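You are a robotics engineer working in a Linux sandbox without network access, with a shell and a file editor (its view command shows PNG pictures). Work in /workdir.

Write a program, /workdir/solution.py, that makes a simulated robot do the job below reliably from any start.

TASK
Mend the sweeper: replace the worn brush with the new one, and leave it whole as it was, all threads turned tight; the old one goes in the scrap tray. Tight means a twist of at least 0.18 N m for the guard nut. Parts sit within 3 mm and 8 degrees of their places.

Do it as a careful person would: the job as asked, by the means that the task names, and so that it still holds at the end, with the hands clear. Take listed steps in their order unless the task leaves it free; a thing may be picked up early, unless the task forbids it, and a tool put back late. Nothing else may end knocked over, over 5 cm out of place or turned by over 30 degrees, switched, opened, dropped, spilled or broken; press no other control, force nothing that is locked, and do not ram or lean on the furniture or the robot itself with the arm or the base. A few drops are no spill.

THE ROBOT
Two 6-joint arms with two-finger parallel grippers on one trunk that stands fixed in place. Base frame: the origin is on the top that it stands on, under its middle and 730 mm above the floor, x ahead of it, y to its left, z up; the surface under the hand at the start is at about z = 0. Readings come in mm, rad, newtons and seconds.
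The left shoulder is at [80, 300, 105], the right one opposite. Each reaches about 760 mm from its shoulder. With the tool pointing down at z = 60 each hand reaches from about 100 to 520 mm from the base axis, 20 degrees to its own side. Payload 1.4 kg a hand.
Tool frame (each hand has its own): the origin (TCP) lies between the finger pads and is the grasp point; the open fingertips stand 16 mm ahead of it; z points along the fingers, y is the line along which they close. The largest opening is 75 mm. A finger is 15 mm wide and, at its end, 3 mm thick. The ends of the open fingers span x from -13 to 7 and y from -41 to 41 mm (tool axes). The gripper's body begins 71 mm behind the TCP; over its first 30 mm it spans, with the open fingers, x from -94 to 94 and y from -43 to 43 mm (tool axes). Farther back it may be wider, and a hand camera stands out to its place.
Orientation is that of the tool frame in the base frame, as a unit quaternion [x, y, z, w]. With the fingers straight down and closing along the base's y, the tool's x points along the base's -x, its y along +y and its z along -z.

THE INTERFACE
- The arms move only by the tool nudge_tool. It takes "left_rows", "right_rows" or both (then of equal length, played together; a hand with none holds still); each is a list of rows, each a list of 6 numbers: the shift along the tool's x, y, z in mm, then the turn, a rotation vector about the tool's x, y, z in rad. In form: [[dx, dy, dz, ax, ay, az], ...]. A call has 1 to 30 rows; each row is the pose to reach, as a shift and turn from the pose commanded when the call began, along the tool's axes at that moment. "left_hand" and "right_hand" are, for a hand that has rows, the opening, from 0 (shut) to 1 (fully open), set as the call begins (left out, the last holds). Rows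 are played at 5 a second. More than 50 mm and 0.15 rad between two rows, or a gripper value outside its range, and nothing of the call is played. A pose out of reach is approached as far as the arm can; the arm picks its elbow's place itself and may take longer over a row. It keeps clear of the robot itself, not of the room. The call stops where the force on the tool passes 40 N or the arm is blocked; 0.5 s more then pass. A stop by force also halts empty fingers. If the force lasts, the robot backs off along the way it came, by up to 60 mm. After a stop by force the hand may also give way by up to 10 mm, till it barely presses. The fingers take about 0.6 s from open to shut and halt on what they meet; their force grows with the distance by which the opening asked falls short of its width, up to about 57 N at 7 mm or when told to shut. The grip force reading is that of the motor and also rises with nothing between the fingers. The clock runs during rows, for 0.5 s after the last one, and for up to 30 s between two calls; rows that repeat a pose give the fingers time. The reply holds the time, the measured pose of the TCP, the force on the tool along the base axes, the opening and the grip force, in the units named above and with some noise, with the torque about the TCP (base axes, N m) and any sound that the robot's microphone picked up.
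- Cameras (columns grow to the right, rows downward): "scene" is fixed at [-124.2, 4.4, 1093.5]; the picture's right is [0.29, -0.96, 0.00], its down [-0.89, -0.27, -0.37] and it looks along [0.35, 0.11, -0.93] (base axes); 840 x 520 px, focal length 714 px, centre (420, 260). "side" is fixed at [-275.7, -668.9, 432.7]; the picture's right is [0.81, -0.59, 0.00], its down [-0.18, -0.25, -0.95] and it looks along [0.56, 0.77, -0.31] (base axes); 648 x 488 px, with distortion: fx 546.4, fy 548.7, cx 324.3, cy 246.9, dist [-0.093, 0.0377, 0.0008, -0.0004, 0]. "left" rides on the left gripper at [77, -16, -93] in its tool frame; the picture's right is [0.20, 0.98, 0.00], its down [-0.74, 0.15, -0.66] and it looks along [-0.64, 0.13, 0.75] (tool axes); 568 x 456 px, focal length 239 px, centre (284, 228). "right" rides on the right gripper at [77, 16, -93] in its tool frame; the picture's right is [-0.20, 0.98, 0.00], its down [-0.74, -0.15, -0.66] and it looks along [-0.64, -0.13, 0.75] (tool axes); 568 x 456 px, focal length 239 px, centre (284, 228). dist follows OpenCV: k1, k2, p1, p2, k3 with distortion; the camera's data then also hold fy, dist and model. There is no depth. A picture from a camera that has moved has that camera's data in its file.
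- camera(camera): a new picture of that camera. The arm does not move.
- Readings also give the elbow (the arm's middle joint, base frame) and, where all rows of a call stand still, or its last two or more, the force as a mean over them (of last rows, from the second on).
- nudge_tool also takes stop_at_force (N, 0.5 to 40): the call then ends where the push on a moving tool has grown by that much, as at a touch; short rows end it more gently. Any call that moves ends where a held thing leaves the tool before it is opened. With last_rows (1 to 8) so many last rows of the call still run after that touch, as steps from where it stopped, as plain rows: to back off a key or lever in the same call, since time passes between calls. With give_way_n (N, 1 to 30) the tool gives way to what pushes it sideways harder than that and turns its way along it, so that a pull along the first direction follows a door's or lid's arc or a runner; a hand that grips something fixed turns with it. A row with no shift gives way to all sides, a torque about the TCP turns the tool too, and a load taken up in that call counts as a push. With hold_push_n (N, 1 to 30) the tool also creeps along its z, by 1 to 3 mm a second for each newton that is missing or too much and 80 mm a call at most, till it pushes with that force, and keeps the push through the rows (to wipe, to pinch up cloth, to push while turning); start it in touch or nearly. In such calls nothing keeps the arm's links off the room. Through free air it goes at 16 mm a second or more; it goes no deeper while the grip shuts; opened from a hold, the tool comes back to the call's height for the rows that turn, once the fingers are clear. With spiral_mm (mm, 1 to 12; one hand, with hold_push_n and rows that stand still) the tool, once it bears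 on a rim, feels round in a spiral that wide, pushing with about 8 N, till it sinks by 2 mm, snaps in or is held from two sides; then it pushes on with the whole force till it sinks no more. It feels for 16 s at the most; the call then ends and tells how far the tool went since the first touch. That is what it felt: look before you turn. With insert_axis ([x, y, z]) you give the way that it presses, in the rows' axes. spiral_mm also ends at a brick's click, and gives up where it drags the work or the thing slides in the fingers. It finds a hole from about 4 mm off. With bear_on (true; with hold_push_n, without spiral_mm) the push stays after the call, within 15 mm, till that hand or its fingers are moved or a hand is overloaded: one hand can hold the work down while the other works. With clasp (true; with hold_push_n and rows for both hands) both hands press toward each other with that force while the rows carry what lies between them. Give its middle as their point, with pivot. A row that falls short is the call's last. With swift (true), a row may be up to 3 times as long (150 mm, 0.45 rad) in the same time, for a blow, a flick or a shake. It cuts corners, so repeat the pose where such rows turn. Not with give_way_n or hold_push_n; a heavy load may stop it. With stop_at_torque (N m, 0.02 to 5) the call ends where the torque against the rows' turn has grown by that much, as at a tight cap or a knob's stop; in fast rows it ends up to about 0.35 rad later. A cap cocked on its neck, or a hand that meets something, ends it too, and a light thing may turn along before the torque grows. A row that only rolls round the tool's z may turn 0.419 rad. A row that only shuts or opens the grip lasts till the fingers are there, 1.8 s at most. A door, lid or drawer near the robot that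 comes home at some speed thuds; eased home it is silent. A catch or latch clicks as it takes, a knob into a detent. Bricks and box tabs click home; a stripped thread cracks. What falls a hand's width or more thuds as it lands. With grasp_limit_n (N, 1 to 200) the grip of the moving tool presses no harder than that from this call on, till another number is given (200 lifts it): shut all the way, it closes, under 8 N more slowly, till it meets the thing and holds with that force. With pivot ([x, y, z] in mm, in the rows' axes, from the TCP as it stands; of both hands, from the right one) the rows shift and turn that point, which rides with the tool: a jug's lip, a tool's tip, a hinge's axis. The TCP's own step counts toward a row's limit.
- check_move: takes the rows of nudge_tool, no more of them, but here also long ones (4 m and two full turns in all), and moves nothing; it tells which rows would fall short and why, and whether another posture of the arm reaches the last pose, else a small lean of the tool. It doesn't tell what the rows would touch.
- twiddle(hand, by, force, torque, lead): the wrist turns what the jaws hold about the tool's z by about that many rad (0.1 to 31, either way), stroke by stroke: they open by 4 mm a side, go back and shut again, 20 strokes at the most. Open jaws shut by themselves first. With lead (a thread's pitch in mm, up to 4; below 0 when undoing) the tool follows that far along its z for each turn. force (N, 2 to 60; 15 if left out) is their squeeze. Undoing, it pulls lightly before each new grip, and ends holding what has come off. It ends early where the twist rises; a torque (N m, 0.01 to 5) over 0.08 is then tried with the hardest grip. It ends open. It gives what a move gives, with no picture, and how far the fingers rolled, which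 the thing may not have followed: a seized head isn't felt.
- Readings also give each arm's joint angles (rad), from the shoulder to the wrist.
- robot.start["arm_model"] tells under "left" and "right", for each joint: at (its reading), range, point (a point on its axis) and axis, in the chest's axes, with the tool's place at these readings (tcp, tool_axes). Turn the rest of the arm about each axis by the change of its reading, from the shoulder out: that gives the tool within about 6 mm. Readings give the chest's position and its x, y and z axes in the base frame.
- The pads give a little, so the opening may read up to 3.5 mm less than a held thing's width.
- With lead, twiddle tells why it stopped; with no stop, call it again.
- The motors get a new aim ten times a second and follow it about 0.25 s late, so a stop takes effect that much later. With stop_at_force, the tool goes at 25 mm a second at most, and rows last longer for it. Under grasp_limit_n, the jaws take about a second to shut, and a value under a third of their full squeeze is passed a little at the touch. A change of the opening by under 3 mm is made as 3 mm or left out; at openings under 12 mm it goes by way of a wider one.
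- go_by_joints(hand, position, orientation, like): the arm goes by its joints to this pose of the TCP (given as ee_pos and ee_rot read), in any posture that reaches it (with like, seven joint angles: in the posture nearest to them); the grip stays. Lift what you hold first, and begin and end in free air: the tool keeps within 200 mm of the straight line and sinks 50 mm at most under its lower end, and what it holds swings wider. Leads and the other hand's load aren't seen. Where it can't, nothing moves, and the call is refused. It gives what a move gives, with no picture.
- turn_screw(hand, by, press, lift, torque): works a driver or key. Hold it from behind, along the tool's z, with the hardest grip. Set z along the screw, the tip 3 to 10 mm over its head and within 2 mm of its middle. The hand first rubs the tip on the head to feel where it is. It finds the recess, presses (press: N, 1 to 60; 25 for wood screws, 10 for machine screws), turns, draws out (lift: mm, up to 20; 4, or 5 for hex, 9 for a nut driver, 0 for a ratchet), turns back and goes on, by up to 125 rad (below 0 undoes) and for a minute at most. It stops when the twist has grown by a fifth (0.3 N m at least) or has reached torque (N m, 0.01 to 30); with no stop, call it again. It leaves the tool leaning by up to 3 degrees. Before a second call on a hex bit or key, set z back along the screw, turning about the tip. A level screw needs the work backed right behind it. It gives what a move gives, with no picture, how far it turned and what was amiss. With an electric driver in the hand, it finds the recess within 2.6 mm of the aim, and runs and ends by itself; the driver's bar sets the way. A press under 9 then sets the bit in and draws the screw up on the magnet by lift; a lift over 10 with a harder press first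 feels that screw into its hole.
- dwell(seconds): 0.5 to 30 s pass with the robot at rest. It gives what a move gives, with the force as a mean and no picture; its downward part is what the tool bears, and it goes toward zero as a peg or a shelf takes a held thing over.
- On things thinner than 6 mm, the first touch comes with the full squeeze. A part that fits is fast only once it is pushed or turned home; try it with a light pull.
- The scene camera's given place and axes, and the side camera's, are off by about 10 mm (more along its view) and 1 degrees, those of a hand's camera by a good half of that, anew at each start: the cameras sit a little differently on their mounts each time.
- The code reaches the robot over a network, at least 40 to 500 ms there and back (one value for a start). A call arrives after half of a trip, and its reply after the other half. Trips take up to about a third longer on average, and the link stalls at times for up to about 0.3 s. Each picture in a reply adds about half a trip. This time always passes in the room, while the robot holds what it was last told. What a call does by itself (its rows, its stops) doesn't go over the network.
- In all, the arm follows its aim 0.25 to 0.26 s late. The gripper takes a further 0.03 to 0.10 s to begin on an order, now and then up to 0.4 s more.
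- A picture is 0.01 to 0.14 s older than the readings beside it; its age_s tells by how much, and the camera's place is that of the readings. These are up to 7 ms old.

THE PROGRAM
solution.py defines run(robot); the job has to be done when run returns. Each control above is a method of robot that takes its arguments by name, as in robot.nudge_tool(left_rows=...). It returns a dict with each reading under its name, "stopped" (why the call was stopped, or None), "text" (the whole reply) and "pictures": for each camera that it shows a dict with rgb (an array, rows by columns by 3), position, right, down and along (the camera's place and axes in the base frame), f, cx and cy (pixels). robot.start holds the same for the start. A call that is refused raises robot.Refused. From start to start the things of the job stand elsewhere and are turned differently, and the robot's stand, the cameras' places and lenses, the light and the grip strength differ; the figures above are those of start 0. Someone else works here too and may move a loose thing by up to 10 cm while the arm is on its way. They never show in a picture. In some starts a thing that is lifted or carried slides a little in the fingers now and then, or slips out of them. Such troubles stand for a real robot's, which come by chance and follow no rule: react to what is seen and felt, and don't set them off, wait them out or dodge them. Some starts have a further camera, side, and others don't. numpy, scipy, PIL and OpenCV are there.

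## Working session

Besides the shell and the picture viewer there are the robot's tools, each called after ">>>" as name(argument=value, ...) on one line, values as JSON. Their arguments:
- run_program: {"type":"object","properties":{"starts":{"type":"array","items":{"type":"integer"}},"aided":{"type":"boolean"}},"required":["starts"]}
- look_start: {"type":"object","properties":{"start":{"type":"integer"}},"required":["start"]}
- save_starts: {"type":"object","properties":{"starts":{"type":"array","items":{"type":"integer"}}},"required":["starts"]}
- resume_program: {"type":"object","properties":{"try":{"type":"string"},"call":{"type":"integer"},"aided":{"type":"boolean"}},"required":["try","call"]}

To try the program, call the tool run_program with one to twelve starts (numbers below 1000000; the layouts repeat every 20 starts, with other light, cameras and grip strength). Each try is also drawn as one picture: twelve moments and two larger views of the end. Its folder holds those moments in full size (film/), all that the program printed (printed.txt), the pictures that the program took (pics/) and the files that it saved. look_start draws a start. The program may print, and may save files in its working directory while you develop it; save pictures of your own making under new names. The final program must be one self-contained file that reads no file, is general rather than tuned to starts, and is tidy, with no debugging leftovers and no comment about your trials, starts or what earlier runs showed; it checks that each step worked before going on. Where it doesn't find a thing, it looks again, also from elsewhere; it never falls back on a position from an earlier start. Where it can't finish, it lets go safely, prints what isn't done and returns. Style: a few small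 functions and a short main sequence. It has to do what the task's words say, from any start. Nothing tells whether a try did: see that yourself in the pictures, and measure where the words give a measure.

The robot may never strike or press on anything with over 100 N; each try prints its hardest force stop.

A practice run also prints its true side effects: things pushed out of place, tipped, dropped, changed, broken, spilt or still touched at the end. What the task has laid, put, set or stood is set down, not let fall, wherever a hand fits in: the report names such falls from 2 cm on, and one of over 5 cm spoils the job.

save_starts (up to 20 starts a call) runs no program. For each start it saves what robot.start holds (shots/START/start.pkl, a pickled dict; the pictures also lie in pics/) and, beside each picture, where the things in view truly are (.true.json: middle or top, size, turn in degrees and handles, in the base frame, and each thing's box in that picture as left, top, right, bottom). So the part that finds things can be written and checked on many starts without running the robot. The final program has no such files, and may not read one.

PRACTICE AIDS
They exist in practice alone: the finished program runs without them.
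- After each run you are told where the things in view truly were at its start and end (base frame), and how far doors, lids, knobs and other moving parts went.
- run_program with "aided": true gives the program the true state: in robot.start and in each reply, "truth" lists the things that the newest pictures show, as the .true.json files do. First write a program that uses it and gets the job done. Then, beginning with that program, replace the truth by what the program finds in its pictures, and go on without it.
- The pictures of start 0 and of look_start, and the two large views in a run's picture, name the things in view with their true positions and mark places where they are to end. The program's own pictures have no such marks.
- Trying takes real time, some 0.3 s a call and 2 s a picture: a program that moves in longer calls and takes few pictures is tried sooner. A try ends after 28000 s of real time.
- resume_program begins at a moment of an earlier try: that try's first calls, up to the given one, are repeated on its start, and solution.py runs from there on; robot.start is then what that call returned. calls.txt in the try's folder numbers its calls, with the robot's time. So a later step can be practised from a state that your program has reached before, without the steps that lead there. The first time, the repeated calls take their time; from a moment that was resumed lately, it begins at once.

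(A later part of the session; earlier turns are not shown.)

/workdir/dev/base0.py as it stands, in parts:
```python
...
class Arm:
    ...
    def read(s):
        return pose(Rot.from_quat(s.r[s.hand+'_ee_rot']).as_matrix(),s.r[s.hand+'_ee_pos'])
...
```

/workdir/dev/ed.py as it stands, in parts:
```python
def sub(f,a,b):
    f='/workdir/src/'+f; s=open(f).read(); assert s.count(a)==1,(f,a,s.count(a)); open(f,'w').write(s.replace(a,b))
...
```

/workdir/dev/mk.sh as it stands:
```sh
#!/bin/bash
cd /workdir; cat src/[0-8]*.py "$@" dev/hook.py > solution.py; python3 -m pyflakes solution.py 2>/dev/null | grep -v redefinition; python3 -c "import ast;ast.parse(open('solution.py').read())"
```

```bash
cd /workdir; cat src/60_moves.py src/70_nuts.py src/80_job.py
```

```text
# ---------------------------------------------------------------- moving about and searching

CLEAR = 108.0
LEANS = np.radians([15, 20, 10, 25])
SPIRAL = [pose(turn=0.8 * i * Z)[:3, 0] * min(i / 5, (29 - i) / 2, 4.5) for i in range(30)]


def lowest(arm, tool):
    """The height of the fingertips or of the load, whichever is lower, with the hand at that pose."""
    return min(tool[2, 3] - 16, *(place(tool @ arm.held, box(arm.load.half))[:, 2] if arm.load else [np.inf]))


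def raised(arm, T, level):
    """The hand over that pose with nothing below the level, tipped outwards if it is out of reach otherwise."""
    for tip in np.radians(np.arange(0, 30, 3)):
        goal = frame(T[:3, 3], (pose(turn=tip * unit(np.cross(T[:3, 3] - arm.pivots[0], Z))) @ T)[:3, :3])
        goal = above(goal, level - lowest(arm, goal))
        if arm.room(goal) > 0.02:
            return goal
    return above(T, level - lowest(arm, T))


def travel(bench, arm, goal, opening=None):
    """Up, across and down, no higher than the way needs."""
    here = arm.true_pose()
    level = max(lowest(arm, here), lowest(arm, goal))
    if apart(goal, here) > 30 or norm(step_between(here, goal)[3:]) > 0.5:
        level = CLEAR if not arm.load else CLEAR - 6 if bench.over_deck(here) and bench.over_deck(goal) else CLEAR + 6
    level = min(level, CLEAR + 6)
    if lowest(arm, here) < level - 4:
        arm.go(raised(arm, here, level), pace=15)
    if lowest(arm, goal) < level - 4:
        arm.go(raised(arm, goal, level), opening)
        arm.go(goal, pace=8)
    else:
        arm.go(goal, opening)


def home_pose(arm):
    return hand_pose(arm.pivots[0] * [1, 1, 0] + [150, 35 * arm.side, 170], 0, np.radians(8))


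def go_home(bench, arm):
    if apart(arm.true_pose(), home_pose(arm)) > 30 or arm.true_pose()[2, 3] < 140:
        travel(bench, arm, home_pose(arm))


def make_way_for(bench, arm):
    for other in bench.arms:
        if other is not arm:
            go_home(bench, other)
    bench.busy = arm


def lookout(arm, point):
    """A pose of the hand from which its camera looks at that point."""
    foot = arm.pivots[0] * [1, 1, 0]
    way = point * [1, 1, 0] - foot
    return hand_pose(foot + unit(way) * np.clip(norm(way) - 100, 140, 340) + 170 * Z, np.arctan2(way[1], way[0]), np.radians(14))


def lookouts(arm):
    """Poses from which the camera sees, bit by bit, all that the arm can reach."""
    ways = [(240, 0), (420, 0), (420, -0.7), (420, -1.3), (240, -1.3), (240, -0.7), (240, 0.7), (400, 0.6)]
    return [lookout(arm, arm.pivots[0] + reach * pose(turn=turn * arm.side * Z)[:3, 0]) for reach, turn in ways]


def find_sweeper(bench):
    """Finds it in the overview or from a lookout, then takes its place from close by."""
    arm = bench.busy
    for each in bench.arms:
        go_home(bench, each)
    spotted = bench.spot_sweeper(View(bench.robot.camera(camera="scene")["pictures"]["scene"]))
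    for goal in lookouts(arm)[1:]:
        arm.go(lookout(arm, bench.sweeper[:3, 3]) if spotted else goal)
        from_near, spotted = spotted, bench.spot_sweeper(arm.situate(View(arm.shot())))
        if from_near and spotted:
            bench.sure = True
            return bench.look(arm)
    raise Trouble("the sweeper wasn't found")


def find(bench, part, first=None):
    """Unless the part's place is known, searches for it: where it was last, then all over the table."""
    if part.sure:
        return
    for arm in sorted(bench.arms, key=lambda arm: arm is not (first or bench.busy)):
        make_way_for(bench, arm)
        for goal in ([] if part.pose is None else [lookout(arm, part.pose[:3, 3])]) + lookouts(arm):
            travel(bench, arm, goal)
            if bench.locate(bench.look(arm), part):
                return
    raise Trouble(f"the {part.name} wasn't found")


# ---------------------------------------------------------------- picking up and putting down

def obstructed(bench, part, hand):
    """Whether the open hand would meet the sweeper, another part, or something that it has met before."""
    points = place(hand, np.vstack([finger_points(FINGER, part.opening, side) for side in (1, -1)]))
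    body = place(hand, corners(20, 0, -71, 72, 40))
    radius, body_radius = (norm((p - bench.sweeper[:3, 3])[:, :2], axis=1) for p in (points, body))
    things = [(other.pose, other.half) for other in bench.parts if other.sure and other is not part]
    things += [(bench.on_sweeper(point), half) for point, half in FIXTURES] + [(pose(point), (6, 6, 9)) for point in part.snags]
    return (any((body_radius < DECK_RADIUS + 25) & (body[:, 2] < 100))
            or any((radius > 100) & (radius < DECK_RADIUS + 7) & (points[:, 2] < DECK - 4))
            or any((abs(place(inv(T), points)) < np.add(half, [3, 3, 0])).all(1).any() for T, half in things))


def ease(bench, arm, part, hand):
    """How well a pose of the hand at a part, and the way down to it, suit the arm; under 0 it is out of reach."""
    joints, room = arm.solve(hand)
    if room > 0:
        room = min(room, arm.room(above(hand, 50)), 0.16)
    if room < 0.02:
        return room - 0.02
    return (0.1 if obstructed(bench, part, hand) else 1) * (0.2 + room - 0.01 * abs(joints[5]) - 0.25 * abs(hand[2, 1]))


def best_turn(bench, arm, part, T, grip):
    """The ease of the best way to hold the part at that pose, and the part's pose turned that way."""
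    options = [(ease(bench, arm, part, T @ turn @ grip) * (0.88 if part.rolls and turn[1, 1] < 0 else 1), T @ turn)
               for turn in part.turns]
    return max(options, key=lambda option: option[0])


def best_grip(bench, part, source, target):
    """The merit, arm and grip that serve best at both poses of the part, or else at the first."""
    options = []
    for arm, (rank, lean), along, flip in product(bench.arms, enumerate(LEANS), part.alongs, (pose(), FLIP)[:2 - part.is_round]):
        grip = flip @ part.grip(lean, along)
        merit = best_turn(bench, arm, part, source, grip)[0]
        if merit > 0:
            merit = min(merit, 0.4 * merit + max(best_turn(bench, arm, part, target, grip)[0], 0) * 0.6)
        options.append((merit * (1 - 0.035 * rank - (along / 100) ** 2 + 0.06 * (arm is bench.busy)), arm, grip))
    dbg('grip', part.name, [(round(o[0], 2), o[1].name[0], pv(o[2])) for o in sorted(options, key=lambda o: -o[0])[:1]])  #D
    return max(options, key=lambda option: option[0])


def reach_over(bench, arm, part, grip, gap):
    """Steers the open hand, by its pictures, to that height over the part."""
    for _ in range(3):
        expected = best_turn(bench, arm, part, part.pose, grip)[1]
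        travel(bench, arm, above(expected @ grip, gap), part.opening)
        if gap < 40:
            arm.settle(above(expected @ grip, gap))
        if not bench.locate(bench.look(arm), part) or apart(part.pose, expected) > 40:
            part.decoys.append(expected)
            break
        if apart(part.pose, expected) < gap / 5:
            return
    raise Trouble(f"the {part.name} wasn't where it had been")


def close_on(bench, arm, part, grip, gap):
    """Lowers the open hand round the part and shuts it."""
    part.pose = best_turn(bench, arm, part, part.pose, grip)[1]
    hand = part.pose @ grip
    arm.go(above(hand, gap), wiggle=0.5)
    arm.go(hand, pace=3, shake=0.4, wiggle=0.4)
    if (arm.true_pose() - hand)[2, 3] > 5:
        part.snags += [place(hand, finger_points(FINGER[1:3].mean(0), part.opening, side)) for side in (1, -1)]
        raise part.lost("wasn't free for the fingers")
    arm.grip(part.width - 7)
    dbg('pick', part.name, arm.width, arm.squeeze, pv(inv(hand) @ arm.true_pose()))  #D
    if abs(arm.width - part.width) > 2.5:
        raise part.lost("wasn't between the fingers")


def pick(bench, part, target):
    """Takes the part, if possible in a grip that suits the target, and lifts it a little; gives the arm that holds it."""
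    find(bench, part)
    merit, arm, grip = best_grip(bench, part, part.pose, target)
    if merit < 0:
        part.decoys.append(part.pose)
        raise part.lost("is out of reach")
    make_way_for(bench, arm)
    gap = part.half[2] - part.tip + 7
    reach_over(bench, arm, part, grip, 50)
    reach_over(bench, arm, part, grip, gap)
    close_on(bench, arm, part, grip, gap)
    view = bench.look(arm)
    fit = Fit(view, part.outline, part.pose, [3, 3, 0.3 if bench.over_deck(part.pose) else 3, 0.006, 1e-4, 0.02], (8, 6, 4, 2.5, 2))
    arm.load, arm.held = part, inv(view.tool) @ (fit.pose if fit.share > 0.55 else part.pose)
    dbg('held', fit.count, round(fit.share, 2), pv(grip @ arm.held))  #D
    part.decoys, part.snags, part.fast = [], [], False
    if arm.go(above(view.tool, gap + 8), pace=4, stop_at_force=14):
        part.fast = True
        raise arm.unload().lost("didn't come free")
    return arm


def carry(bench, arm, target, height):
    """Takes the load to that height over the target; gives the target turned as the arm will hold it."""
    target = best_turn(bench, arm, arm.load, target, inv(arm.held))[1]
    travel(bench, arm, above(target @ inv(arm.held), height))
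    return target


def lower(arm):
    """Lowers the load till it bears on something."""
    for _ in range(6):
        here = arm.true_pose()
        touched = arm.go(above(here, -min(40, lowest(arm, here) + 25)), pace=2, stop_at_force=4)
        dbg('  lower', touched, (here - arm.true_pose())[:3, 3].round(1))  #D
        if touched and (here - arm.true_pose())[2, 3] < 3:
            return
    raise Trouble(f"nothing bore the {arm.load.name}")


def let_go(arm):
    part = arm.unload()
    arm.grip(part.opening)
    arm.go(above(arm.true_pose(), 2 * part.half[2] + 12), pace=6)


def set_down(bench, arm, target, gap=10.0):
    target = carry(bench, arm, target, gap)
    bench.look(arm)
    arm.go(above(target @ inv(arm.held), gap), wiggle=0.6)
    lower(arm)
    dbg('set', arm.load.name, pv(inv(target) @ arm.true_pose() @ arm.held))  #D
    if (arm.true_pose() @ arm.held - target)[2, 3] > gap / 2 + 2:
        raise Trouble(f"something was in the way of the {arm.load.name}")
    let_go(arm)


def hover(bench, arm, target, height):
    """Brings the load to rest squarely over its place."""
    for _ in range(4):
        arm.settle(above(target @ inv(arm.held), height))
        bench.look(arm)
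        dbg('hover', arm.load.name, pv(inv(target) @ arm.load.pose))  #D
        miss = arm.load.hull() - place(above(target, height), box(arm.load.half))
        if norm(miss[:, :2], axis=1).max() < 1.2 and abs(miss[:, 2]).max() < 3:
            return


def seat(bench, arm, target, catch):
    """Feels the load into its place; it can catch on something up to `catch` above that."""
    part, target = arm.load, carry(bench, arm, target, catch + 12)
    bench.look(arm)
    for attempt in range(5):
        hover(bench, arm, target, catch + 5)
        goal = target @ inv(arm.held)
        arm.go(above(goal, catch - 1), pace=1.5, shake=0.4, wiggle=0.5)
        arm.follow([pose(shift) @ above(goal, catch - min(5, 2 + i)) for i, shift in enumerate(SPIRAL)])
        bench.look(arm)
        dbg('seat down', attempt, part.name, pv(inv(target) @ part.pose), arm.force)  #D
        if place(inv(target) @ part.pose, [part.half[1] * Y, -part.half[1] * Y])[:, 2].max() < catch - 1.7:
            arm.go(above(goal, -5), pace=2.5, shake=0.4, wiggle=0.5)
            bench.look(arm)
            dbg('seat home', attempt, part.name, pv(inv(target) @ part.pose), arm.force)  #D
            if (part.pose - target)[2, 3] < 2:
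                arm.go(above(goal, -1))
                return let_go(arm)
    raise Trouble(f"the {part.name} didn't go into its place")


def confirm(bench, view, part, target, leeway):
    """Checks in a picture that a part that was let go lies at the target."""
    part.pose = upright(part.pose)
    part.pose[2, 3] = target[2, 3]
    if not bench.locate(view, part) or apart(part.pose, target) > leeway or abs(part.pose - target)[2, 3] > 1.5 + leeway / 4:
        raise part.lost("didn't stay where it was put")


def lay_down(bench, arm, target):
    part = arm.load
    set_down(bench, arm, target)
    confirm(bench, bench.look(arm), part, target, 12)


def free_places(bench, part):
    """Poses on the table that keep clear of the things on it and of the place that the part came from."""
    for arm, reach, bearing in product(bench.arms, (170, 260, 350), np.radians([-15, 0, 20, 45, 70])):
        T = pose(arm.pivots[0] * [1, 1, 0] + part.half[2] * Z, -arm.side * bearing * Z) @ pose(reach * X)
        points = place(T, grid(0, part.half[1] + 10, 10))
        gaps = [norm(np.maximum(abs(place(inv(thing.pose), points)) - thing.half, 0)[..., :2], axis=-1).min()
                for thing in (part, bench.tray, bench.new) if thing.sure]
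        if min(gaps) > 60 and norm((points - bench.sweeper[:3, 3])[..., :2], axis=-1).min() > DECK_RADIUS + 55:
            yield T


def fetch(bench, part, target):
    """Gives an arm that holds the part and can take it to the target, if need be by a second grip."""
    arm = bench.holder(part) or pick(bench, part, target)
    ease_at = lambda T: best_turn(bench, arm, part, T, inv(arm.held))[0]
    if ease_at(target) > 0:
        return arm
    stops = [T for T in free_places(bench, part) if ease_at(T) > 0.2]
    if not stops:
        raise Trouble(f"the {part.name} can't be brought to its place")
    lay_down(bench, arm, max(stops, key=lambda T: best_grip(bench, part, T, target)[0] + ease_at(T) - apart(T, part.pose) / 5000))
    return pick(bench, part, target)


def park(bench, part, point):
    """Lays a part down at that point of the sweeper."""
    target = bench.on_sweeper(point)
    lay_down(bench, fetch(bench, part, target), target)


def put_in(bench, part, catch, height=0.0):
    """Puts a part into its place in the sweeper, or to that height over it."""
    target = above(bench.on_sweeper(part.home), height)
    arm = fetch(bench, part, target)
    seat(bench, arm, target, catch)
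    confirm(bench, bench.look(arm), part, target, 3)


# ---------------------------------------------------------------- the nuts

PITCH, THREAD, TIGHT = 1.0, 6.0, 0.27


class Wrench:
    """An arm that turns its nut in strokes, between the angles `first` and `last` about the stud."""

    def __init__(self, bench, arm):
        self.arm, self.nut = arm, bench.nuts[arm]
        self.stud = bench.on_sweeper(self.nut.home)
        make_way_for(bench, arm)
        self.plan()
        travel(bench, arm, self.hand((self.first + self.last) / 2, 32), self.nut.opening)
        bench.look(arm)
        self.plan()
        for angle in (self.last, (self.first + self.last) / 2, self.first):
            arm.go(self.hand(angle, 22))
            bench.look(arm)
        arm.go(self.hand(self.first, 16), wiggle=1)
        arm.go(self.hand(self.first), pace=5)

    def hand(self, angle, lift=0.0):
        return self.stud @ pose((np.clip(self.nut.height, 0, THREAD) + lift) * Z, angle * Z) @ self.grip

    def plan(self):
        """Takes the first grip that leaves room for long strokes, or else the best."""
        way = self.stud[:3, 3] - self.arm.pivots[0]
        middle, options = np.arctan2(way[1], way[0]) - np.pi / 2 - yaw_of(self.stud), []
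        for lean in LEANS:
            self.grip, ends = self.nut.grip(lean), [middle, middle]
            for i, step in enumerate((-0.13, 0.13)):
                while abs(ends[i] - middle) < 1.25 and self.arm.room(*[self.hand(ends[i] + step, h) for h in (-3, 22)]) > 0.06:
                    ends[i] += step
            options.append((self.grip, *ends))
        self.grip, self.first, self.last = max(options, key=lambda option: min(option[2] - option[1], 2.1))
        self.lead = (self.last - self.first) / (2 * np.pi) * PITCH
        dbg('strokes', np.degrees([np.arccos(-self.grip[2, 2]), self.first - middle, self.last - middle]).round())  #D
        if self.last - self.first < 0.6:
            raise Trouble(f"the {self.arm.name} arm has no room to turn its nut")

    def swing(self, start, end, squeeze=0.0, lift=0.0, step=0.28):
        """Grips with that squeeze (mm), or opens, and then turns the hand about the stud."""
        shares = [0, 0, 0, *np.linspace(0, 1, int(abs(end - start) / step) + 2), 1]
        self.arm.follow([self.hand(start + share * (end - start), share * lift) for share in shares],
                        self.nut.width - squeeze if squeeze else self.nut.opening, swift=step > 0.15)
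        if squeeze:
            self.check_grip()
            self.nut.height += np.sign(end - start) * self.lead
            self.nut.pose = above(self.stud, np.clip(self.nut.height, 0, THREAD))

    def check_grip(self):
        if abs(self.arm.width - self.nut.width) > 2.5:
            raise self.nut.lost("wasn't between the fingers")

    def draws_off(self):
        """Pulls lightly, and lifts the nut off if it follows."""
        arm, before = self.arm, self.arm.reading[2, 3]
        arm.follow([self.hand(self.last, lift) for lift in (3.5, 7, 7, 7)])
        dbg('pull', round(self.nut.height, 1), round(arm.reading[2, 3] - before, 1), arm.force)  #D
        if arm.reading[2, 3] - before > 2.5:
            arm.load, arm.held, self.nut.fast = self.nut, inv(self.grip), False
            if arm.go(self.hand(self.last, 12), pace=3, stop_at_force=7):
                arm.load, self.nut.fast = None, True
        return not self.nut.fast

    def twists_tight(self):
        """A clockwise stroke in small steps, which ends where the twist has risen to TIGHT."""
        self.arm.grip(self.nut.width - 7)
        self.check_grip()
        twists = [0.0, 0.0]
        for angle in np.arange(self.last - 0.12, self.first, -0.12):
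            self.arm.follow([self.hand(angle, -1.5)] * 3)
            twists.append(self.arm.twist)
            if np.mean(twists[-3:]) > TIGHT:
                dbg('TIGHT', round(self.nut.height, 2), np.round(twists[2:], 2))  #D
                return True
        dbg('twist', round(self.nut.height, 2), np.round(twists[2:], 2))  #D
        self.nut.height -= self.lead
        return False


def on_stud(bench, nut):
    find(bench, nut)
    return nut.fast and apart(nut.pose, bench.on_sweeper(nut.home)) < 9


def unscrew(bench, arm):
    """Turns the nut off its stud and ends holding it."""
    wrench = Wrench(bench, arm)
    nut, first, last = wrench.nut, wrench.first, wrench.last
    for stroke in range(int(2 * THREAD / wrench.lead)):
        wrench.swing(first, last, 7, wrench.lead, 0.28 if stroke else 0.14)
        if nut.height > THREAD - 1.5 and wrench.draws_off():
            return
        wrench.swing(last, first)
    raise Trouble(f"the {nut.name} didn't come off")


def screw_down(bench, arm):
    """Runs the nut down its stud, the last turns slowly, and tightens it."""
    wrench = Wrench(bench, arm)
    nut, first, last = wrench.nut, wrench.first, wrench.last
    while nut.height > -THREAD:
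        wrench.swing(first, last)
        if nut.height > THREAD - 0.7:
            wrench.swing(last, first, 4.5, -5, 0.14)
        elif nut.height > 0.3 + wrench.lead:
            wrench.swing(last, first, 4.5, -1.5)
        elif wrench.twists_tight():
            arm.load, arm.held = nut, inv(wrench.grip)
            let_go(arm)
            return confirm(bench, bench.look(arm), nut, wrench.stud, 2)
    nut.height, nut.fast = THREAD, False
    raise nut.lost("didn't get tight")


# ---------------------------------------------------------------- the job

def survey(bench):
    for arm in bench.arms:
        arm.calibrate_camera(arm.shot())
        arm.go(home_pose(arm), 44)
        arm.calibrate_camera(arm.shot())
    find_sweeper(bench)
    for part in (bench.guard, bench.worn, *bench.nuts.values()):
        part.pose, part.sure = bench.on_sweeper(part.home), True


def take_off_nut(bench, arm):
    if on_stud(bench, bench.nuts[arm]):
        unscrew(bench, arm)
    park(bench, bench.nuts[arm], (-127, 60 * arm.side, DECK + 6))


def scrap_worn_brush(bench):
    worn, tray = bench.worn, bench.tray
    find(bench, tray, bench.left)
    arm = fetch(bench, worn, above(tray.pose, 6))
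    carry(bench, arm, above(tray.pose, 6), 80)
    if not bench.locate(bench.look(arm), tray):
        raise tray.lost("wasn't where it had been")
    set_down(bench, arm, above(tray.pose, 6), 25)
    view = bench.look(arm)
    bench.locate(view, tray)
    confirm(bench, view, worn, above(tray.pose, 6), 38)


def put_in_new_brush(bench):
    find(bench, bench.new, bench.right)
    put_in(bench, bench.new, 22.5)


def put_on_nut(bench, arm):
    nut = bench.nuts[arm]
    if not on_stud(bench, nut):
        nut.height = THREAD
        put_in(bench, nut, 3, THREAD)
        nut.fast = True
    screw_down(bench, arm)


def free_hands(bench, keep_load=False):
    for arm in bench.arms:
        if arm.load and not keep_load:
            lower(arm)
            part = arm.load
            let_go(arm)
            part.sure = False
        elif not arm.load and arm.squeeze > 8:
            arm.grip(arm.width + 12)


def withdraw(bench):
    free_hands(bench)
    for arm in bench.arms:
        go_home(bench, arm)


def persist(bench, step, *args):
    """Tries a step till it works, now and then with a fresh grip; tells whether it did."""
    for attempt in range(12):
        try:
            free_hands(bench, attempt % 3 < 2 or not bench.sure)
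            if not bench.sure and step not in (survey, withdraw):
                find_sweeper(bench)
            step(bench, *args)
            return True
        except (Trouble, bench.robot.Refused) as trouble:
            print(f"Trouble: {trouble}")
            dbg('TROUBLE', _N[0], trouble)  #D
    return False


def run(robot):
    bench = Bench(robot)
    steps = [("find the sweeper", survey),
             ("take off the left nut", take_off_nut, bench.left),
             ("take off the right nut", take_off_nut, bench.right),
             ("take off the guard", park, bench.guard, (-66, 0, DECK + 4.5)),
             ("put the worn brush in the scrap tray", scrap_worn_brush),
             ("put in the new brush", put_in_new_brush),
             ("put the guard back", put_in, bench.guard, 18),
             ("screw the right nut tight", put_on_nut, bench.right),
             ("screw the left nut tight", put_on_nut, bench.left)]
    bench, steps = dev_start(bench, steps)  #D
    while steps and persist(bench, *steps[0][1:]):
        state(bench, steps[0][0], len(steps) - 1)  #D
        steps.pop(0)
    if not persist(bench, withdraw):
        steps.append(("take the hands clear",))
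    print("Not done: " + "; ".join(step[0] for step in steps) if steps else "The sweeper is mended.")
```

```bash
cd /workdir; cat dev/t4.py; cat dev/ed.py; cat dev/mkres.py; dev/mk.sh; time python3 dev/t4.py
```

```text
exec(open('/workdir/dev/common.py').read())
import time
class R: pass
seen=set()
for n in range(20):
    r=R(); r.start=pickle.load(open(f'shots/{n}/start.pkl','rb')); b=Bench(r)
    T={t['name']:t for t in json.load(open(f'shots/{n}/pics/000_scene.true.json'))['things'] if 'centre' in t}
    b.sweeper=pose([*T['upturned sweeper']['centre'][:2],0])
    P=lambda nm,z:pose([*T[nm]['centre'][:2],z],np.radians(T[nm]['yaw']+90)*Z)
    b.tray.pose,b.tray.sure=P('scrap tray',15),True
    def f(p,src,dst,busy,again=True):
        p.pose=src; p.sure=True; b.busy=busy; t=time.time(); m,a,g=best_grip(b,p,src,dst); o=f'{a.name[0]} l{np.degrees(np.arccos(-g[2,2])):.0f} a{g[1,3]:.0f}'
        for s in (src,dst):
            e,H=best_turn(b,a,p,s,g); fl=(inv(s)@H)[1,1]<0 and not p.is_round; H=H@g; o+=f' ({e:.2f} y{np.degrees(np.arctan2(-H[1,0],-H[0,0])):.0f}r{np.degrees(H[2,1]):.0f}{"F"*int(fl)})'
        if e<=0 and again:
            ea=lambda T:best_turn(b,a,p,T,g)[0]
            st=[S for S in free_places(b,p) if ea(S)>0.2]
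            S=max(st,key=lambda S:best_grip(b,p,S,dst)[0]+ea(S)-apart(S,src)/5000)
            o+=f'\n      from {pv(src)} via {len(st)} {pv(S)} {ea(S):.2f} then '+f(p,S,dst,a,False)
        p.sure=False
        return o
    W=b.on_sweeper(b.new.home); t=time.time()
    b.guard.pose,b.guard.sure=b.on_sweeper((-66,0,76.5)),True
    print(n,b.sweeper[:2,3],'new',f(b.new,P('brush',25),W,b.right),round(time.time()-t,1),end=' | ')
    if tuple(b.sweeper[:2,3]) not in seen:
        seen.add(tuple(b.sweeper[:2,3]))
        print('\n    worn',f(b.worn,W,P('scrap tray',21),b.left),'| guard',f(b.guard,b.on_sweeper((0,0,76.5)),b.on_sweeper((-66,0,76.5)),b.right),end=' ')
        b.guard.pose=b.on_sweeper(b.guard.home); b.guard.sure=True
        for a in b.arms: print('| nut',f(b.nuts[a],b.on_sweeper((-127,60*a.side,78)),b.on_sweeper((0,97*a.side,93)),b.right),end=' ')
    print()
def sub(f,a,b):
    f='/workdir/src/'+f; s=open(f).read(); assert s.count(a)==1,(f,a,s.count(a)); open(f,'w').write(s.replace(a,b))
def block(f,a,b,new):
    f='/workdir/src/'+f; s=open(f).read(); i=s.index(a); j=s.index(b,i+1) if b else len(s); open(f,'w').write(s[:i]+new+s[j:])
import sys,pickle,base64,zlib,numpy as np
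S=pickle.load(open('/workdir/shots/0/start.pkl','rb'))
def plain(x):
    if isinstance(x,np.ndarray): return x.tolist()
    if isinstance(x,dict): return {k:plain(v) for k,v in x.items()}
    if isinstance(x,(list,tuple)): return [plain(v) for v in x]
    if isinstance(x,np.generic): return x.item()
    return x
out=[]
for a in sys.argv[1:]:
    run,name=a.split(':')
    st=[d for d in pickle.load(open(f'/workdir/runs/{run}/views.pkl','rb')) if d['name']=='state '+name or (d['name'].startswith('state') and str(d['n'])==name)][0]
    print(run,name,st['n']); out.append(plain(st))
open('/workdir/dev/_blob.py','w').write(f'''
_STATES={out!r}
_MODEL={plain(S['arm_model'])!r}
def patch_start(robot):
    st=dict(robot.start); st.setdefault('arm_model',_MODEL); st.setdefault('chest position',[0.1,-0.1,105.0])
    pic=dict(rgb=np.zeros((8,8,3),np.uint8),f=1,cx=1,cy=1,position=[0,0,0],right=[1,0,0],down=[0,1,0],along=[0,0,1])
    st['pictures']=dict(left=pic,right=pic); robot.start=st; robot.last=st
def restore(b):
    s=min(_STATES,key=lambda s:sum(norm((np.array(d['aim'])-a.reading)[:3,3]) for d,a in zip(s['arms'],b.arms)))
    A=lambda x:None if x is None else np.array(x)
    b.sweeper,b.sure,b.busy=A(s['S']),True,getattr(b,s['busy'])
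    P={{p.name:p for p in b.parts+[b.tray]}}
    for n,T in s['parts'].items(): P[n].pose=A(T); P[n].sure=s['sure'][n]
    for n,h in zip(b.nuts.values(),s['heights']): n.height=h
    for d,a in zip(s['arms'],b.arms):
        for k in ('mount','error','doubt','aim','given_mount','held','sag'): setattr(a,k,A(d[k]))
        a.load=P[d['load']] if d['load'] else None
    b.robot.n=s['n']; dbg('RESTORED',s['name'],s['n'])
    return s
''')
0 [300.  90.] new r l15 a-5 (0.35 y78r0) (0.35 y90r0) 2.1 | 
    worn l l15 a5 (0.35 y-90r0) (0.31 y90r0F) | guard r l20 a-6 (0.35 y90r0) (0.36 y90r0) | nut l l15 a-5 (0.36 y-60r0) (0.36 y-30r0) | nut r l15 a-5 (0.36 y75r0) (0.36 y45r0) 
1 [400. -60.] new r l15 a-5 (0.34 y84r0) (0.35 y90r0) 2.3 | 
    worn l l25 a7 (0.35 y-90r0) (0.34 y-90r0) | guard r l20 a-6 (0.35 y90r0) (0.35 y90r0) | nut r l20 a-6 (0.36 y60r0) (0.36 y45r0) | nut r l15 a-5 (0.36 y45r0) (0.36 y30r0) 
2 [300.  40.] new r l15 a-5 (0.35 y71r0) (0.35 y90r0) 2.3 | 
    worn l l15 a5 (0.35 y-90r0) (0.31 y90r0F) | guard r l15 a-5 (0.35 y90r0) (0.36 y90r0) | nut l l15 a-5 (0.36 y-60r0) (0.36 y-30r0) | nut r l15 a-5 (0.36 y75r0) (0.36 y45r0) 
3 [400.  40.] new r l15 a-5 (0.34 y108r0) (0.32 y92r-8) 2.7 | 
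    worn l l15 a5 (0.35 y-90r0) (0.34 y-90r0) | guard l l20 a6 (0.35 y-90r0) (0.35 y-90r0) | nut l l15 a-5 (0.36 y-45r0) (0.36 y-30r0) | nut r l15 a-5 (0.36 y60r0) (0.36 y30r0) 
4 [400. -10.] new r l20 a-6 (0.34 y100r0) (0.35 y90r0) 2.5 | 
    worn l l20 a6 (0.35 y-90r0) (0.34 y-90r0) | guard r l20 a-6 (0.35 y90r0) (0.35 y90r0) | nut l l15 a-5 (0.36 y-45r0) (0.36 y-30r0) | nut r l15 a-5 (0.36 y45r0) (0.36 y30r0) 
5 [400. -60.] new r l15 a-5 (0.35 y56r0) (0.35 y90r0) 2.2 | 
6 [ 400. -110.] new r l15 a-5 (0.35 y60r0) (0.35 y90r0) 2.2 | 
    worn l l20 a26 (0.31 y-93r8) (0.35 y-90r0) | guard r l15 a-5 (0.35 y90r0) (0.35 y90r0) | nut r l20 a-6 (0.36 y45r0) (0.36 y45r0) | nut r l15 a-5 (0.36 y30r0) (0.36 y15r0) 
7 [400. -60.] new r l15 a-5 (0.31 y82r0) (0.35 y90r0) 2.2 | 
8 [350. -10.] new r l10 a-5 (0.34 y91r0) (0.35 y90r0) 2.2 | 
    worn l l15 a5 (0.35 y-90r0) (0.34 y-90r0) | guard r l15 a-5 (0.35 y90r0) (0.35 y90r0) | nut l l15 a-5 (0.36 y-60r0) (0.36 y-30r0) | nut r l15 a-5 (0.36 y60r0) (0.36 y30r0) 
9 [400.  40.] new r l15 a5 (0.35 y-57r0) (-0.40 y-92r8)
      from [ 401. -297.   25.] [ 0.  0. 33.] via 6 [ 230.  -300.1   17. ] [0. 0. 0.] 0.34 then r l15 a-5 (0.34 y90r0) (0.32 y92r-8) 19.7 | 
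10 [400. -60.] new r l10 a45 (0.31 y108r0) (0.32 y91r-8) 1.8 | 
11 [350. -10.] new r l15 a-5 (0.35 y80r0) (0.35 y90r0) 2.3 | 
12 [350. -10.] new r l10 a45 (0.30 y111r0) (0.32 y91r-8) 1.9 | 
13 [300.  90.] new r l15 a-5 (0.35 y91r0) (0.35 y90r0) 2.3 | 
14 [400. -60.] new r l15 a-5 (0.35 y60r0) (0.35 y90r0) 2.3 | 
15 [400.  40.] new r l15 a-5 (0.35 y77r0) (0.32 y92r-8) 2.3 | 
16 [300.  40.] new r l15 a-5 (0.34 y91r0) (0.35 y90r0) 2.3 | 
17 [400. -60.] new r l15 a-5 (0.35 y58r0) (0.35 y90r0) 2.2 | 
18 [350.  40.] new r l15 a-5 (0.35 y57r0) (0.35 y90r0) 1.9 | 
    worn l l15 a5 (0.35 y-90r0) (0.34 y-90r0) | guard r l20 a-6 (0.35 y90r0) (0.35 y90r0) | nut l l15 a-5 (0.36 y-45r0) (0.36 y-30r0) | nut r l15 a-5 (0.36 y60r0) (0.36 y45r0) 
19 [400. -60.] new r l15 a5 (0.36 y-55r0) (-0.17 y-90r0)
      from [ 229. -389.   25.] [ 0.  0. 35.] via 3 [ 398.1 -390.5   17. ] [  0.   0. -15.] 0.34 then r l15 a-5 (0.34 y75r0) (0.35 y90r0) 10.1 | 
real	2m15.602s
user	2m9.352s
sys	0m0.297s
```

```bash
cd /workdir; python3 - <<'E'
exec(open('dev/ed.py').read())
sub('60_moves.py',"(along / 100) ** 2","min((along / 62) ** 2, 0.68)")
E
cat > dev/final.sh <<'E'
#!/bin/bash
cd /workdir; cat src/[0-8]*.py | grep -v '#D$' > solution.py; python3 -m pyflakes solution.py; python3 -c "import ast;ast.parse(open('solution.py').read())"; wc solution.py
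E
chmod +x dev/final.sh; dev/mk.sh; sed -i 's/for n in range(20):/for n in (map(int,sys.argv[1:]) if sys.argv[1:] else range(20)):/; s/^import time/import time,sys/' dev/t4.py; python3 dev/t4.py 6 10 12; dev/final.sh; nproc
```

```text
6 [ 400. -110.] new r l15 a-5 (0.35 y60r0) (0.35 y90r0) 2.0 | 
    worn l l20 a26 (0.31 y-93r8) (0.35 y-90r0) | guard r l15 a-5 (0.35 y90r0) (0.35 y90r0) | nut r l20 a-6 (0.36 y45r0) (0.36 y45r0) | nut r l15 a-5 (0.36 y30r0) (0.36 y15r0) 
10 [400. -60.] new r l10 a-5 (0.17 y107r8) (0.32 y91r-8) 1.8 | 
    worn l l25 a7 (0.35 y-90r0) (0.34 y-90r0) | guard r l20 a-6 (0.35 y90r0) (0.35 y90r0) | nut r l20 a-6 (0.36 y60r0) (0.36 y45r0) | nut r l15 a-5 (0.36 y45r0) (0.36 y30r0) 
12 [350. -10.] new r l15 a5 (0.35 y-69r0) (-0.28 y-88r-8)
      from [ 230. -356.   25.] [ 0.  0. 21.] via 2 [ 398.2 -390.5   17. ] [  0.   0. -15.] 0.34 then r l15 a-5 (0.34 y75r0) (0.35 y90r0) 8.4 | 
    worn l l15 a5 (0.35 y-90r0) (0.34 y-90r0) | guard r l15 a-5 (0.35 y90r0) (0.35 y90r0) | nut l l15 a-5 (0.36 y-60r0) (0.36 y-30r0) | nut r l15 a-5 (0.36 y60r0) (0.36 y30r0) 
 1245  7131 55931 solution.py
2
python3.13: No module named pyflakes
```

```bash
cd /workdir; cat > dev/undef.py <<'E'
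import ast,builtins,sys,symtable
src=open(sys.argv[1] if sys.argv[1:] else '/workdir/solution.py').read()
top=symtable.symtable(src,'s','exec')
defined={s.get_name() for s in top.get_symbols() if s.is_assigned() or s.is_imported() or s.is_namespace()}
used=set()
def walk(t):
    for s in t.get_symbols():
        if s.is_referenced() and (s.is_global() or t is top): used.add(s.get_name())
        if t is not top and t.get_type()=='function' and s.is_local() and not s.is_referenced() and not s.is_parameter() and not s.get_name().startswith(('_','.')) and not any(s.get_name() in [x.get_name() for x in c.get_symbols()] for c in t.get_children()): print('unused local',t.get_name(),s.get_name())
    for c in t.get_children(): walk(c)
walk(top)
print('undefined',sorted(used-defined-set(dir(builtins))))
print('unused',sorted(defined-used))
E
sed -i 's/python3 -m pyflakes solution.py;/python3 dev\/undef.py;/' dev/final.sh; dev/final.sh; dev/mk.sh
```

```text
unused local colours at
unused local seat attempt
undefined []
unused ['run']
 1245  7131 55931 solution.py
```

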